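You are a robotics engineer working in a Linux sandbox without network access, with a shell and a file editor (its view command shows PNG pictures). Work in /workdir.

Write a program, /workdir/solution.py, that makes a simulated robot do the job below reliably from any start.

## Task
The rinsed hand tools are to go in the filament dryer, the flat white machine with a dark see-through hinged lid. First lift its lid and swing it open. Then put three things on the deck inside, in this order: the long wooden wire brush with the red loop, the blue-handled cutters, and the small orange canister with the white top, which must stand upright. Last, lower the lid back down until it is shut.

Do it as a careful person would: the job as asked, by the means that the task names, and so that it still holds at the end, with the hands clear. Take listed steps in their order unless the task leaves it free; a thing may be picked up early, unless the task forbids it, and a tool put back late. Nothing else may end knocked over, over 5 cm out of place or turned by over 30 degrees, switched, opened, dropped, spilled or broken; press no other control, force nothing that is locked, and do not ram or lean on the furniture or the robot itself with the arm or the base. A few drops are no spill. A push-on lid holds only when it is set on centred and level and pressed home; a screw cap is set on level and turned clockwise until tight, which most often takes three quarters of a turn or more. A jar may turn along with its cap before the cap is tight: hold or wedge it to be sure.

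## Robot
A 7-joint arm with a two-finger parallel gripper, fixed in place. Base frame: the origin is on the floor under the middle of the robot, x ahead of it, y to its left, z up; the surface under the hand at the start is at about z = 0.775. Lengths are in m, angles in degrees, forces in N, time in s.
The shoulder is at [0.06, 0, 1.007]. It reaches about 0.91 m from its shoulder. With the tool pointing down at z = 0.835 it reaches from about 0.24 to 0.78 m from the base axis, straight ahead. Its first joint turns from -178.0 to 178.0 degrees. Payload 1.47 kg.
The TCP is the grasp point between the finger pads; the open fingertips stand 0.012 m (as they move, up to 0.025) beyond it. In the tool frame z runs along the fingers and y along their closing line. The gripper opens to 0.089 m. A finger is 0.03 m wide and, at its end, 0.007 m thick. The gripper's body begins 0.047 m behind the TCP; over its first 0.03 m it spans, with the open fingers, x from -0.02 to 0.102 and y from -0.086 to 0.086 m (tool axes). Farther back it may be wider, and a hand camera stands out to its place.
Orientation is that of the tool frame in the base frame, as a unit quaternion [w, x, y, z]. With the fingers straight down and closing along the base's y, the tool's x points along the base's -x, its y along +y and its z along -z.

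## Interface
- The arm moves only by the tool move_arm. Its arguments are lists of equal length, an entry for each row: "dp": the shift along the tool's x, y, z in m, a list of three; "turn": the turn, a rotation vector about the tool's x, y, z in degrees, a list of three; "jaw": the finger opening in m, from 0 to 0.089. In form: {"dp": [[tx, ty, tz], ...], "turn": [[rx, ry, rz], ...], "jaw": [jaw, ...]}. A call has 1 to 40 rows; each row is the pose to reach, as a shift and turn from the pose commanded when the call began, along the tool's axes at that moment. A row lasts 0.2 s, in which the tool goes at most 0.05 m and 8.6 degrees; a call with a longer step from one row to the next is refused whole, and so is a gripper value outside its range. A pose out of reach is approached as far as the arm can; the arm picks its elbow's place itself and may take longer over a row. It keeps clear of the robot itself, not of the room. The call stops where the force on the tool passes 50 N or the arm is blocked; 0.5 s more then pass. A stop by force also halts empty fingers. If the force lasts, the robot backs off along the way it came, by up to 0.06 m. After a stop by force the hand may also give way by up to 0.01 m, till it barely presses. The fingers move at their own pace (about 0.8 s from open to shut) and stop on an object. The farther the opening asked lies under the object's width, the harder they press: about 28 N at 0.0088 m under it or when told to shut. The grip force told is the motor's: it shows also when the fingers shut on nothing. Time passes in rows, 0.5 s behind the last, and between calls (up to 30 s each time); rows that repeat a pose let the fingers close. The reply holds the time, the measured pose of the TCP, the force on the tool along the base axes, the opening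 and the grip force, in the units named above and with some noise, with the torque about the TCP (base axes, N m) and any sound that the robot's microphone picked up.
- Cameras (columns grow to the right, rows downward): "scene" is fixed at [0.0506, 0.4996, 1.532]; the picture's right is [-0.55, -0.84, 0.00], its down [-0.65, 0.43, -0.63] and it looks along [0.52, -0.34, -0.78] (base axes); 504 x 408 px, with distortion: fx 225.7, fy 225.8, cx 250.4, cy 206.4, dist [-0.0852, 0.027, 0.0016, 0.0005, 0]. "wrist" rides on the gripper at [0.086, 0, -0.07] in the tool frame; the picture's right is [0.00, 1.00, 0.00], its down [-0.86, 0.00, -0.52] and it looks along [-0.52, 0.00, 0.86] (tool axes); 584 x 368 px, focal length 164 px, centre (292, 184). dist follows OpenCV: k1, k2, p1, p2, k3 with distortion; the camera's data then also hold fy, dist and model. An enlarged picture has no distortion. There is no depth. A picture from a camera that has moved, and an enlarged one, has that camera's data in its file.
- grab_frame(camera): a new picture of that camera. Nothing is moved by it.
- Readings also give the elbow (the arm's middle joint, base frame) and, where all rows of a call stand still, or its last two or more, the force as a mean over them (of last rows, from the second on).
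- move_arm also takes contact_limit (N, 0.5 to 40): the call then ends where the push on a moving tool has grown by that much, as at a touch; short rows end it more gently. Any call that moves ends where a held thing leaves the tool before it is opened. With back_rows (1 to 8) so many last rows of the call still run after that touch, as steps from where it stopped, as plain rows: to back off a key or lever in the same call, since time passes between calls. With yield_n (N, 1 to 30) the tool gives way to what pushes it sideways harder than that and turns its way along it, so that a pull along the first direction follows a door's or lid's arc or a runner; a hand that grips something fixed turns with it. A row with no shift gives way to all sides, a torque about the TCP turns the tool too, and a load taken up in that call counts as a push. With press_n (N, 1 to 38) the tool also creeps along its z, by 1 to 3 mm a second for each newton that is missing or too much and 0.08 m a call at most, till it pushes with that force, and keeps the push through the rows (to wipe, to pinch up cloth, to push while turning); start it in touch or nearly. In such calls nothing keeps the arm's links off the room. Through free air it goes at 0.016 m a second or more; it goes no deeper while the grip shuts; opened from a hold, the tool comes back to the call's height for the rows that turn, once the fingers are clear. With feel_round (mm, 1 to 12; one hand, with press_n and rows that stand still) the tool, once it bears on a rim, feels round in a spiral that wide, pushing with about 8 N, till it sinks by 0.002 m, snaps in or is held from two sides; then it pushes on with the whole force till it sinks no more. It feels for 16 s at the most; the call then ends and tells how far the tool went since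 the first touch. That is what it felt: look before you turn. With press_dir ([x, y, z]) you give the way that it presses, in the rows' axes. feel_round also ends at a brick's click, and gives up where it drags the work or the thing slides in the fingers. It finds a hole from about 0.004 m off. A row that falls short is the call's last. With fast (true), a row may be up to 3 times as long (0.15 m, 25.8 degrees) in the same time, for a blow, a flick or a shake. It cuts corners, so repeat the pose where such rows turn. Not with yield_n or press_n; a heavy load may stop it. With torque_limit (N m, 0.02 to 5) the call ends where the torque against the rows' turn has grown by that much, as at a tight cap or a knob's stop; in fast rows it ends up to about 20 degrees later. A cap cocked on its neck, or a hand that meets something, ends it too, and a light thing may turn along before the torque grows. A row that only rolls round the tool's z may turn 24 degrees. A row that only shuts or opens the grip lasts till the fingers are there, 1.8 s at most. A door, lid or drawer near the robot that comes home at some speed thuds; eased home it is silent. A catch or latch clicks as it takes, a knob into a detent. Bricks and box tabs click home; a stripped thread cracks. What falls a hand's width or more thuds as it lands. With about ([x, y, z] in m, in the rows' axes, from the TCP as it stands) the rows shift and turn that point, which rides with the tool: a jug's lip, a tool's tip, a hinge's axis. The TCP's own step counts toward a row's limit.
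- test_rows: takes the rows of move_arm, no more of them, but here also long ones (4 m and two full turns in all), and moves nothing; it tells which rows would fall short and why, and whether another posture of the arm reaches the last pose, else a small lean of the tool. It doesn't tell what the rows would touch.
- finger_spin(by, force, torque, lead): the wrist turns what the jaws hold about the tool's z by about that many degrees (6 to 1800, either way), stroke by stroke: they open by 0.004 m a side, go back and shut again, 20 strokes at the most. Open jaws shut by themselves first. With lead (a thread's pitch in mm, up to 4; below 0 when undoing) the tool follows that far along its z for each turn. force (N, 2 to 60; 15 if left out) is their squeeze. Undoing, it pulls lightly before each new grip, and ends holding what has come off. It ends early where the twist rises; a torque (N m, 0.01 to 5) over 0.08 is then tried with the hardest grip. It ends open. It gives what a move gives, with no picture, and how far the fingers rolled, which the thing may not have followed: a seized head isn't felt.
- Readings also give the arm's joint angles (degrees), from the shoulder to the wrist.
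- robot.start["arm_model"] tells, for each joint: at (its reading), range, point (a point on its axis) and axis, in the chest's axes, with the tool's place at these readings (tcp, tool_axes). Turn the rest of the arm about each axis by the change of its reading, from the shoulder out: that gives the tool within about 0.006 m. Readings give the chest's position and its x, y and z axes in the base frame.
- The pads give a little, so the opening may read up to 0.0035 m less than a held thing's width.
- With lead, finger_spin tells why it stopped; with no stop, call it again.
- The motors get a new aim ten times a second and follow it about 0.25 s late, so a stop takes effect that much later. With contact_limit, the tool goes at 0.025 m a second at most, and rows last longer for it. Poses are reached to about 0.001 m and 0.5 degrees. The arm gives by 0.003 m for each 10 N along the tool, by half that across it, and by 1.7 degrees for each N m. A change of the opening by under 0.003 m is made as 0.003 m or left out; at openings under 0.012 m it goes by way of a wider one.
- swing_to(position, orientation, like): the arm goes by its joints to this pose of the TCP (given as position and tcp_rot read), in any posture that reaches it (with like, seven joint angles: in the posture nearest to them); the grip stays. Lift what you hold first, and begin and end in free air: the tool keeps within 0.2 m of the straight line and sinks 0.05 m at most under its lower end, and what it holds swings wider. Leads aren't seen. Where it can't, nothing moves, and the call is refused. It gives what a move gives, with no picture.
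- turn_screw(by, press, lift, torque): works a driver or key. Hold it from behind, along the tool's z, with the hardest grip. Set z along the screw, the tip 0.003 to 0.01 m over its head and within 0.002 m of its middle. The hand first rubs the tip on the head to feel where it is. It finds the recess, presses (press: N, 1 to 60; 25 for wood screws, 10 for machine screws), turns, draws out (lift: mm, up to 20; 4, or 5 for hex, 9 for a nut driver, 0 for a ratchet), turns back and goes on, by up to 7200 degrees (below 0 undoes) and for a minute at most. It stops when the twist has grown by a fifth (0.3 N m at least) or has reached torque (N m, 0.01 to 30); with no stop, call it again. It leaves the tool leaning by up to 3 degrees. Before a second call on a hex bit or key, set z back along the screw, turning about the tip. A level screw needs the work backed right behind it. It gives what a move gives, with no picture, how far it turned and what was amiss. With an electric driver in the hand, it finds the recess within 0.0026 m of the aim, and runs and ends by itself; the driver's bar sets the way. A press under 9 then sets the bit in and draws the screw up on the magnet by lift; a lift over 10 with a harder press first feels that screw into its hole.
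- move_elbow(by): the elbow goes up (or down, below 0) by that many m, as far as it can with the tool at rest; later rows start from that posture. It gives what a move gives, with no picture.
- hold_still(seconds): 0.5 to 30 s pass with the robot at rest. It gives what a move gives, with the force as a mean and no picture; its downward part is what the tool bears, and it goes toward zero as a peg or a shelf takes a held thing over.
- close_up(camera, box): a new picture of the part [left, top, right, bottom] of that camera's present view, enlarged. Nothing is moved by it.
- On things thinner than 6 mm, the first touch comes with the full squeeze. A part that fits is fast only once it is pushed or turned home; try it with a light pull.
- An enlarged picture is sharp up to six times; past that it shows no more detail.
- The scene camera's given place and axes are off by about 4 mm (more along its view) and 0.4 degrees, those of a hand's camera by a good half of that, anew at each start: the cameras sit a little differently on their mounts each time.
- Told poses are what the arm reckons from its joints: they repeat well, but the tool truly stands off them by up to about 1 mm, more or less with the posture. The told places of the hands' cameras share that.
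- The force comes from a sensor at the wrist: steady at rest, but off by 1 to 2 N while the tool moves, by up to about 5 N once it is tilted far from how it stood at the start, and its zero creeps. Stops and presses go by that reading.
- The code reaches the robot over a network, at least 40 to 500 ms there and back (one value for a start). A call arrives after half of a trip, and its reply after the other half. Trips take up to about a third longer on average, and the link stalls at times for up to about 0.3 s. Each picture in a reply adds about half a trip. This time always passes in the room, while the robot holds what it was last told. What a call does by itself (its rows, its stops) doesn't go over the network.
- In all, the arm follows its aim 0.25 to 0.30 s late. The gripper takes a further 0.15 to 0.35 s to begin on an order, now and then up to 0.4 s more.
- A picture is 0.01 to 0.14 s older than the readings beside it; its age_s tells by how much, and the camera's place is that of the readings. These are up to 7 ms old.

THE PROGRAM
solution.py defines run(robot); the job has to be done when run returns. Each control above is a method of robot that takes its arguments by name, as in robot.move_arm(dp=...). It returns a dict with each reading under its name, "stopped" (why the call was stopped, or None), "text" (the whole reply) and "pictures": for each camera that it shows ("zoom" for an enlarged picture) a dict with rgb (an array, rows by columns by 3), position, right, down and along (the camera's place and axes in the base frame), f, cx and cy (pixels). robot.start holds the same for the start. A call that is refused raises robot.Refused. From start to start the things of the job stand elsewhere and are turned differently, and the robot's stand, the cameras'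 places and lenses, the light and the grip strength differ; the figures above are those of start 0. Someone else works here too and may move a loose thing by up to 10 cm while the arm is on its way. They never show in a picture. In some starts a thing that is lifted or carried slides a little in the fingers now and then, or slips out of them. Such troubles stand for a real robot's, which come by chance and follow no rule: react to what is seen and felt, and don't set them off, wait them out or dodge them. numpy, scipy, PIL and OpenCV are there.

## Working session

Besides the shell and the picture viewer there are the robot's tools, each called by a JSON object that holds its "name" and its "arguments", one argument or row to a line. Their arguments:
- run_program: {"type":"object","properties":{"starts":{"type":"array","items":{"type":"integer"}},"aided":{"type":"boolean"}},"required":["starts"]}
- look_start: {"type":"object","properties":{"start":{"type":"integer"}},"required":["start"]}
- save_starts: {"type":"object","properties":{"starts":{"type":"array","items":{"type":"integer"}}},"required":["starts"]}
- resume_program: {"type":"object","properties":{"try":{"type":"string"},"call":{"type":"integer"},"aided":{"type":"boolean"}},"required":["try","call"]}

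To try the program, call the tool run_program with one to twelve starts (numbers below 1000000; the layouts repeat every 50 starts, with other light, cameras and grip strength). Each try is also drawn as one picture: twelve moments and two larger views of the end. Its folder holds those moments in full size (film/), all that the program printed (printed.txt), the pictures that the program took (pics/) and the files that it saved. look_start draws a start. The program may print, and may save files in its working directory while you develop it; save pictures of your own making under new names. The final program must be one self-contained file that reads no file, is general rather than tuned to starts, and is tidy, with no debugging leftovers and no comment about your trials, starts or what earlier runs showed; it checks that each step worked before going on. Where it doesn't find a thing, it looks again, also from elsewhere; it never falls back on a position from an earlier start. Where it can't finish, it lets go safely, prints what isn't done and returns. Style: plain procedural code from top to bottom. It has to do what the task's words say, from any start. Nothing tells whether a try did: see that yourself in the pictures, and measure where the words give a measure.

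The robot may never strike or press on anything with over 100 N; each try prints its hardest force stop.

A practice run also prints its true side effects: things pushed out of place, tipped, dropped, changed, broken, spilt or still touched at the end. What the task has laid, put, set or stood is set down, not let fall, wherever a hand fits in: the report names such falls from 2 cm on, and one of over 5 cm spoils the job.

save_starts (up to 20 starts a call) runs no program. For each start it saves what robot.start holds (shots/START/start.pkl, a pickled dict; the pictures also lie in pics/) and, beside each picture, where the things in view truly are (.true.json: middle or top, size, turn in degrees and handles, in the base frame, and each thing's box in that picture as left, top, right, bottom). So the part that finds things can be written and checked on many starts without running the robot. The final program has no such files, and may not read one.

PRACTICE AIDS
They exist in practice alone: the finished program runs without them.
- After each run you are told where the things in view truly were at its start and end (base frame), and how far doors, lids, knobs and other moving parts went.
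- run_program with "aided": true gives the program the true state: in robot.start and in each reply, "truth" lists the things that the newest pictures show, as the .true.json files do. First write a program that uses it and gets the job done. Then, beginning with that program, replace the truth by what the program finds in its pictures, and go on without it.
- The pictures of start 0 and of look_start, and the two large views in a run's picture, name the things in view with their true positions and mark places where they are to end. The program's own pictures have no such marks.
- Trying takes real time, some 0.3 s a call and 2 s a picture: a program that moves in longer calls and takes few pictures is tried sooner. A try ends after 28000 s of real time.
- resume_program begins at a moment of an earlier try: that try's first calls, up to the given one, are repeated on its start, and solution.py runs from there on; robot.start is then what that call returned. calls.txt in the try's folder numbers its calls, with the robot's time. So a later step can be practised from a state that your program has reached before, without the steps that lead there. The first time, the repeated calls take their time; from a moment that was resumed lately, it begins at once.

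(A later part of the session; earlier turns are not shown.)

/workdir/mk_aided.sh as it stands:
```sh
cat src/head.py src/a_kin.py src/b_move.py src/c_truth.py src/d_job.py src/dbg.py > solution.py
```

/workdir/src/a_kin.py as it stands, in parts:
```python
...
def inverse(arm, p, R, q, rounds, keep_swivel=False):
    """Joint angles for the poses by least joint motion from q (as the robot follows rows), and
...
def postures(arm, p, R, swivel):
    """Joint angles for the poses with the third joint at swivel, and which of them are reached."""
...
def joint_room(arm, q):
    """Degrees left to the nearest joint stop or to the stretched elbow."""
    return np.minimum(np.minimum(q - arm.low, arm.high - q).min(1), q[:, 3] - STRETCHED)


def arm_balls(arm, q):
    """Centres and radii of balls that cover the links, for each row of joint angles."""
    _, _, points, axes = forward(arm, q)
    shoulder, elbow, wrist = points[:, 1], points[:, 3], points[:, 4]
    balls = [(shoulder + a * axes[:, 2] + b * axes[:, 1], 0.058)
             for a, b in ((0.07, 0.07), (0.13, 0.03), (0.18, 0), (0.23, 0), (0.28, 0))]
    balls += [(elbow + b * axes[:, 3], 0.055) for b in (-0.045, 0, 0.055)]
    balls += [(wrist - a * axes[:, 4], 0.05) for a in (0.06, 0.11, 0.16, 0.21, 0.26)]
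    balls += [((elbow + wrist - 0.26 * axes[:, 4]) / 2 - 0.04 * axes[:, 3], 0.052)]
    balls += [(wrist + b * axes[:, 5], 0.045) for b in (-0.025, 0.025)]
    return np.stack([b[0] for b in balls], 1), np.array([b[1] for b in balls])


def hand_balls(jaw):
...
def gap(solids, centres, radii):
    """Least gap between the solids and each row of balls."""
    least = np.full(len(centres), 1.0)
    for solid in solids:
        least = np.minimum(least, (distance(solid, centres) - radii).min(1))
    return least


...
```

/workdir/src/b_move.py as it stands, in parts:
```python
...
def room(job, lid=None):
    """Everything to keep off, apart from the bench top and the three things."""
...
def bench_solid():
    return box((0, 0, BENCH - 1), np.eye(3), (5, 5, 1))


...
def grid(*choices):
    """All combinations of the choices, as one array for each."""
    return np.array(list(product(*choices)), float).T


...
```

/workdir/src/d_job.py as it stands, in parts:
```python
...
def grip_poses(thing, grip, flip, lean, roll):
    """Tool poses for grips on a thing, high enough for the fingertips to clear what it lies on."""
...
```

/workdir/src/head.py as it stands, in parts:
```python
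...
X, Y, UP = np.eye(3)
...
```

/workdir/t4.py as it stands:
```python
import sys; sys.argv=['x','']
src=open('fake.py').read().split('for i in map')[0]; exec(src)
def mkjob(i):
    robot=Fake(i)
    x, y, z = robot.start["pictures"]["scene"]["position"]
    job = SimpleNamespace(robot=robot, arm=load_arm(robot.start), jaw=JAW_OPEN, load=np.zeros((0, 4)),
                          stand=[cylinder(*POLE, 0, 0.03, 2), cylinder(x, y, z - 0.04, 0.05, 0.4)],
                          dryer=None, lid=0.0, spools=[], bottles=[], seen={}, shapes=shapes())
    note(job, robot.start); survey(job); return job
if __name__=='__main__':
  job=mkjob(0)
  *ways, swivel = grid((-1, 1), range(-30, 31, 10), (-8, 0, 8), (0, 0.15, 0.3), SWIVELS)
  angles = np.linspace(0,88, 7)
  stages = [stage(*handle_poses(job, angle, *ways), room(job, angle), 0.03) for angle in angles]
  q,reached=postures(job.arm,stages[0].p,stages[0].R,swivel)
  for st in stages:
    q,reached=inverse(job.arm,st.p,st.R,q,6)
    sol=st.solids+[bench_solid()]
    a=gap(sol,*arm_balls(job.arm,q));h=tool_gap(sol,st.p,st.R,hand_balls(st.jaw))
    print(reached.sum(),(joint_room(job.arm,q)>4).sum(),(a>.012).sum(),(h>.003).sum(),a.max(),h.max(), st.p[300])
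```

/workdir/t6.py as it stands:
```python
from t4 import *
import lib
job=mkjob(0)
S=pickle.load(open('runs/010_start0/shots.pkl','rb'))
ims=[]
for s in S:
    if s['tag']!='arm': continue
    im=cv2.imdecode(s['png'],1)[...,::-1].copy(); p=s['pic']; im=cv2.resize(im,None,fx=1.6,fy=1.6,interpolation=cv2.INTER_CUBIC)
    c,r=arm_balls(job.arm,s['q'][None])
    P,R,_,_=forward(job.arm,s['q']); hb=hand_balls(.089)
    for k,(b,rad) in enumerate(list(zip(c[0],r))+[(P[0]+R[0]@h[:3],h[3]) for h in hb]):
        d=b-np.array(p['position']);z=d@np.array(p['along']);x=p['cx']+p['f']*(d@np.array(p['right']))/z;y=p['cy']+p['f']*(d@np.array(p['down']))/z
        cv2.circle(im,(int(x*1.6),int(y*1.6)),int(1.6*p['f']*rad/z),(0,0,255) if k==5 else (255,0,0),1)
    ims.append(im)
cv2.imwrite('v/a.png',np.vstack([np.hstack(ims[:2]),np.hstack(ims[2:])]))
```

View /workdir/v/a.png

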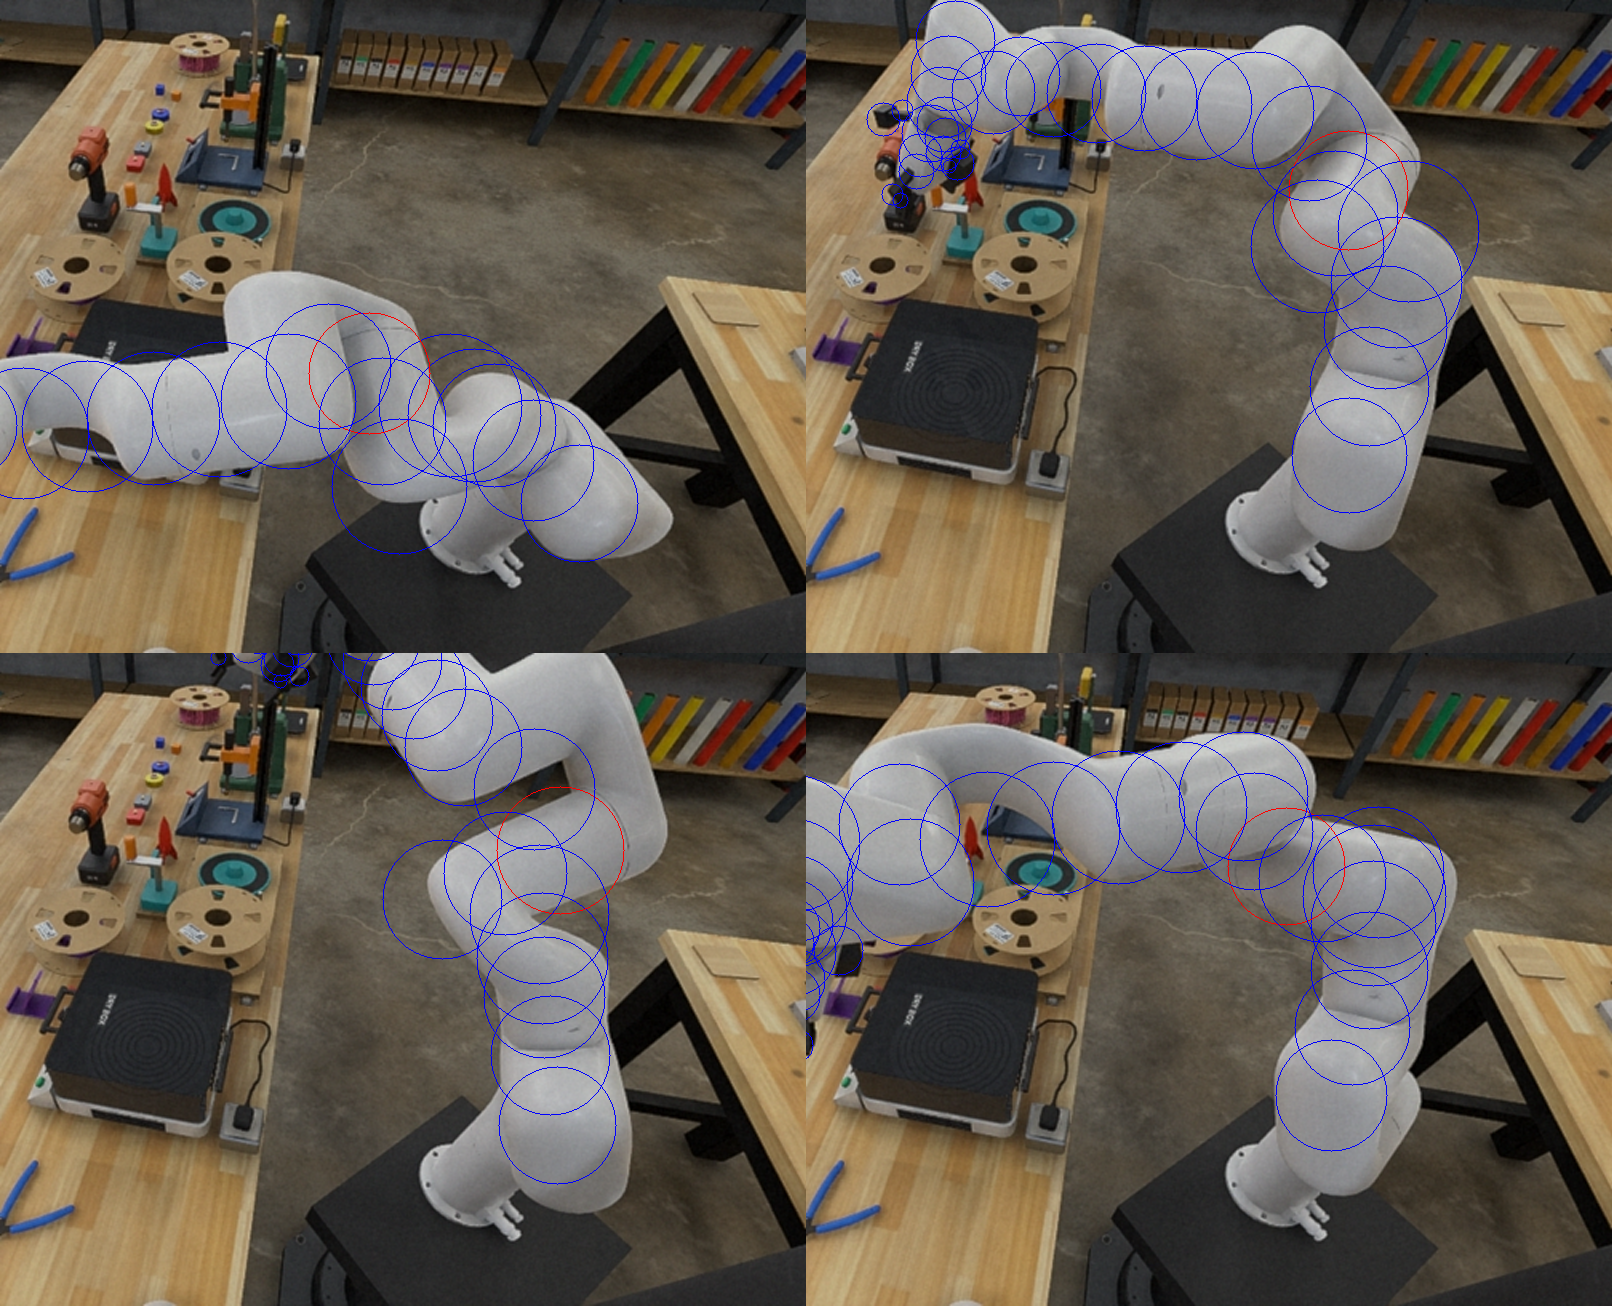

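```bash
cd /workdir && python3 - <<'EOF'
s=open('src/a_kin.py').read()
old=s[s.index('    shoulder, elbow, wrist = points'):s.index('    return np.stack([b[0] for b in balls]')]
new='''    shoulder, elbow, wrist = points[:, 1], points[:, 3], points[:, 4]
    forearm = wrist - 0.255 * axes[:, 4]
    balls = [(shoulder + a * axes[:, 2] + b * axes[:, 1], 0.056)
             for a, b in ((0, 0.08), (0.07, 0.07), (0.13, 0.03), (0.18, 0), (0.225, 0))]
    balls += [(elbow + b * axes[:, 3], 0.048) for b in (-0.1, -0.06, -0.02, 0.025)]
    balls += [(forearm + b * axes[:, 3], 0.048) for b in (-0.1, -0.055, 0)]
    balls += [((elbow + forearm) / 2 - 0.11 * axes[:, 3], 0.045)]
    balls += [(wrist - a * axes[:, 4] + b * axes[:, 5], 0.047)
              for a, b in ((0.2, 0), (0.15, 0), (0.1, -0.02), (0.05, -0.04), (0, -0.045), (0, 0), (0, 0.03))]
'''
open('src/a_kin.py','w').write(s.replace(old,new))
EOF
sh mk_aided.sh; sed -i 's/box/box/' t6.py; python3 t6.py >/dev/null
```

```text
(no output)
```

View /workdir/v/a.png

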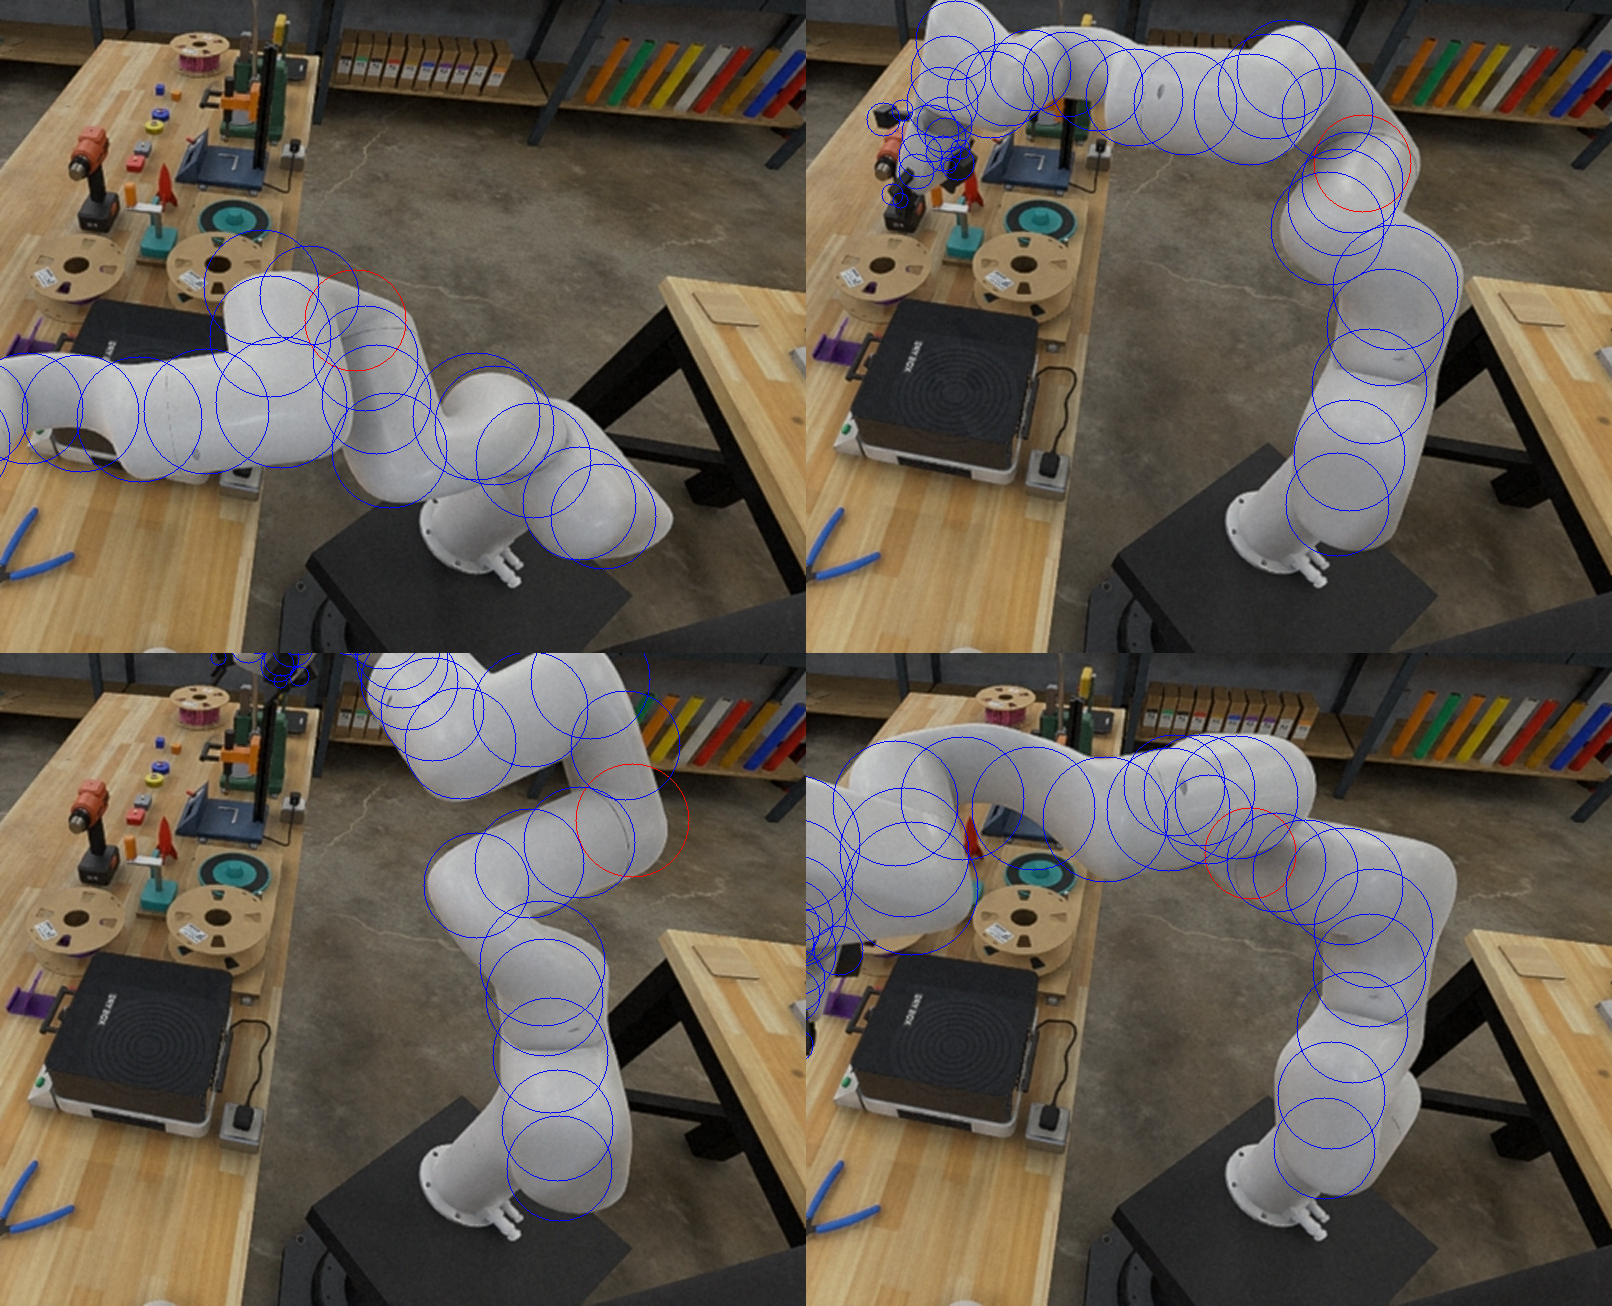

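```bash
cd /workdir && sed -i 's/for b in (-0.1, -0.06, -0.02, 0.025)/for b in (-0.09, -0.055, -0.015, 0.025)/; s/for b in (-0.1, -0.055, 0)/for b in (-0.085, -0.045, 0)/; s/2 - 0.11 \* axes/2 - 0.095 * axes/' src/a_kin.py && sh mk_aided.sh && cat > t7.py <<'EOF'
from t4 import *
import io,contextlib
for i in (0,1,3,8,14,26,30,31,36,5,9):
    with contextlib.redirect_stdout(io.StringIO()): job=mkjob(i)
    job.lid=86; th=job.seen['brush']
    out=f'{i} r={np.hypot(*(th.p-job.arm.points[0])[:2]):.3f} '
    for gx in (-0.046,-0.088):
        th.shape.grips=[((gx,0,0),0,0)]
        for r in (0,5,10,15):
            grip,flip,lean,roll,sw=grid([0],(0,180),range(-50,61,5),sorted({-r,r}),(-90,-75,-60,-45,-30,-15,0,30))
            p,R=grip_poses(th,grip,flip,lean,roll)
            q,ok=postures(job.arm,p,R,sw); q2,ok2=inverse(job.arm,p+.075*UP,R,q,6)
            sol=room(job)+[bench_solid()]
            g=np.minimum(gap(sol,*arm_balls(job.arm,q)),gap(sol,*arm_balls(job.arm,q2)))
            good=ok&ok2&(joint_room(job.arm,q)>4)&(joint_room(job.arm,q2)>4)&(g>.025)
            out+=f' | {r}: '+(f"l{np.abs(lean[good]).min():.0f} g{g[good].max():.3f}" if good.any() else '-')
        out+=' ||'
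    print(out)
EOF
python3 t7.py
```

```text
0 r=0.824  | 0: - | 5: - | 10: l35 g0.047 | 15: l20 g0.047 || | 0: - | 5: - | 10: l25 g0.048 | 15: l10 g0.048 ||
1 r=0.807  | 0: l45 g0.031 | 5: l25 g0.045 | 10: l15 g0.042 | 15: l5 g0.043 || | 0: l40 g0.033 | 5: l20 g0.045 | 10: l5 g0.044 | 15: l0 g0.049 ||
3 r=0.803  | 0: - | 5: l45 g0.046 | 10: l20 g0.050 | 15: l5 g0.052 || | 0: - | 5: l35 g0.053 | 10: l10 g0.051 | 15: l0 g0.053 ||
8 r=0.807  | 0: l45 g0.031 | 5: l25 g0.045 | 10: l15 g0.042 | 15: l5 g0.043 || | 0: l40 g0.033 | 5: l20 g0.045 | 10: l5 g0.044 | 15: l0 g0.048 ||
14 r=0.825  | 0: - | 5: - | 10: l35 g0.047 | 15: l20 g0.047 || | 0: - | 5: - | 10: l25 g0.048 | 15: l10 g0.048 ||
26 r=0.807  | 0: l45 g0.031 | 5: l25 g0.045 | 10: l15 g0.042 | 15: l5 g0.043 || | 0: l40 g0.033 | 5: l20 g0.045 | 10: l5 g0.044 | 15: l0 g0.049 ||
30 r=0.808  | 0: - | 5: l45 g0.046 | 10: l25 g0.062 | 15: l10 g0.079 || | 0: - | 5: l35 g0.050 | 10: l15 g0.070 | 15: l0 g0.090 ||
31 r=0.802  | 0: - | 5: l45 g0.046 | 10: l20 g0.050 | 15: l5 g0.052 || | 0: - | 5: l35 g0.053 | 10: l10 g0.051 | 15: l0 g0.053 ||
36 r=0.825  | 0: - | 5: - | 10: l35 g0.047 | 15: l20 g0.047 || | 0: - | 5: - | 10: l25 g0.048 | 15: l10 g0.048 ||
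5 r=0.757  | 0: l20 g0.050 | 5: l5 g0.052 | 10: l0 g0.054 | 15: l0 g0.057 || | 0: l10 g0.050 | 5: l0 g0.053 | 10: l0 g0.055 | 15: l0 g0.059 ||
9 r=0.781  | 0: l30 g0.046 | 5: l15 g0.047 | 10: l5 g0.050 | 15: l0 g0.053 || | 0: l20 g0.046 | 5: l5 g0.047 | 10: l0 g0.051 | 15: l0 g0.054 ||
```

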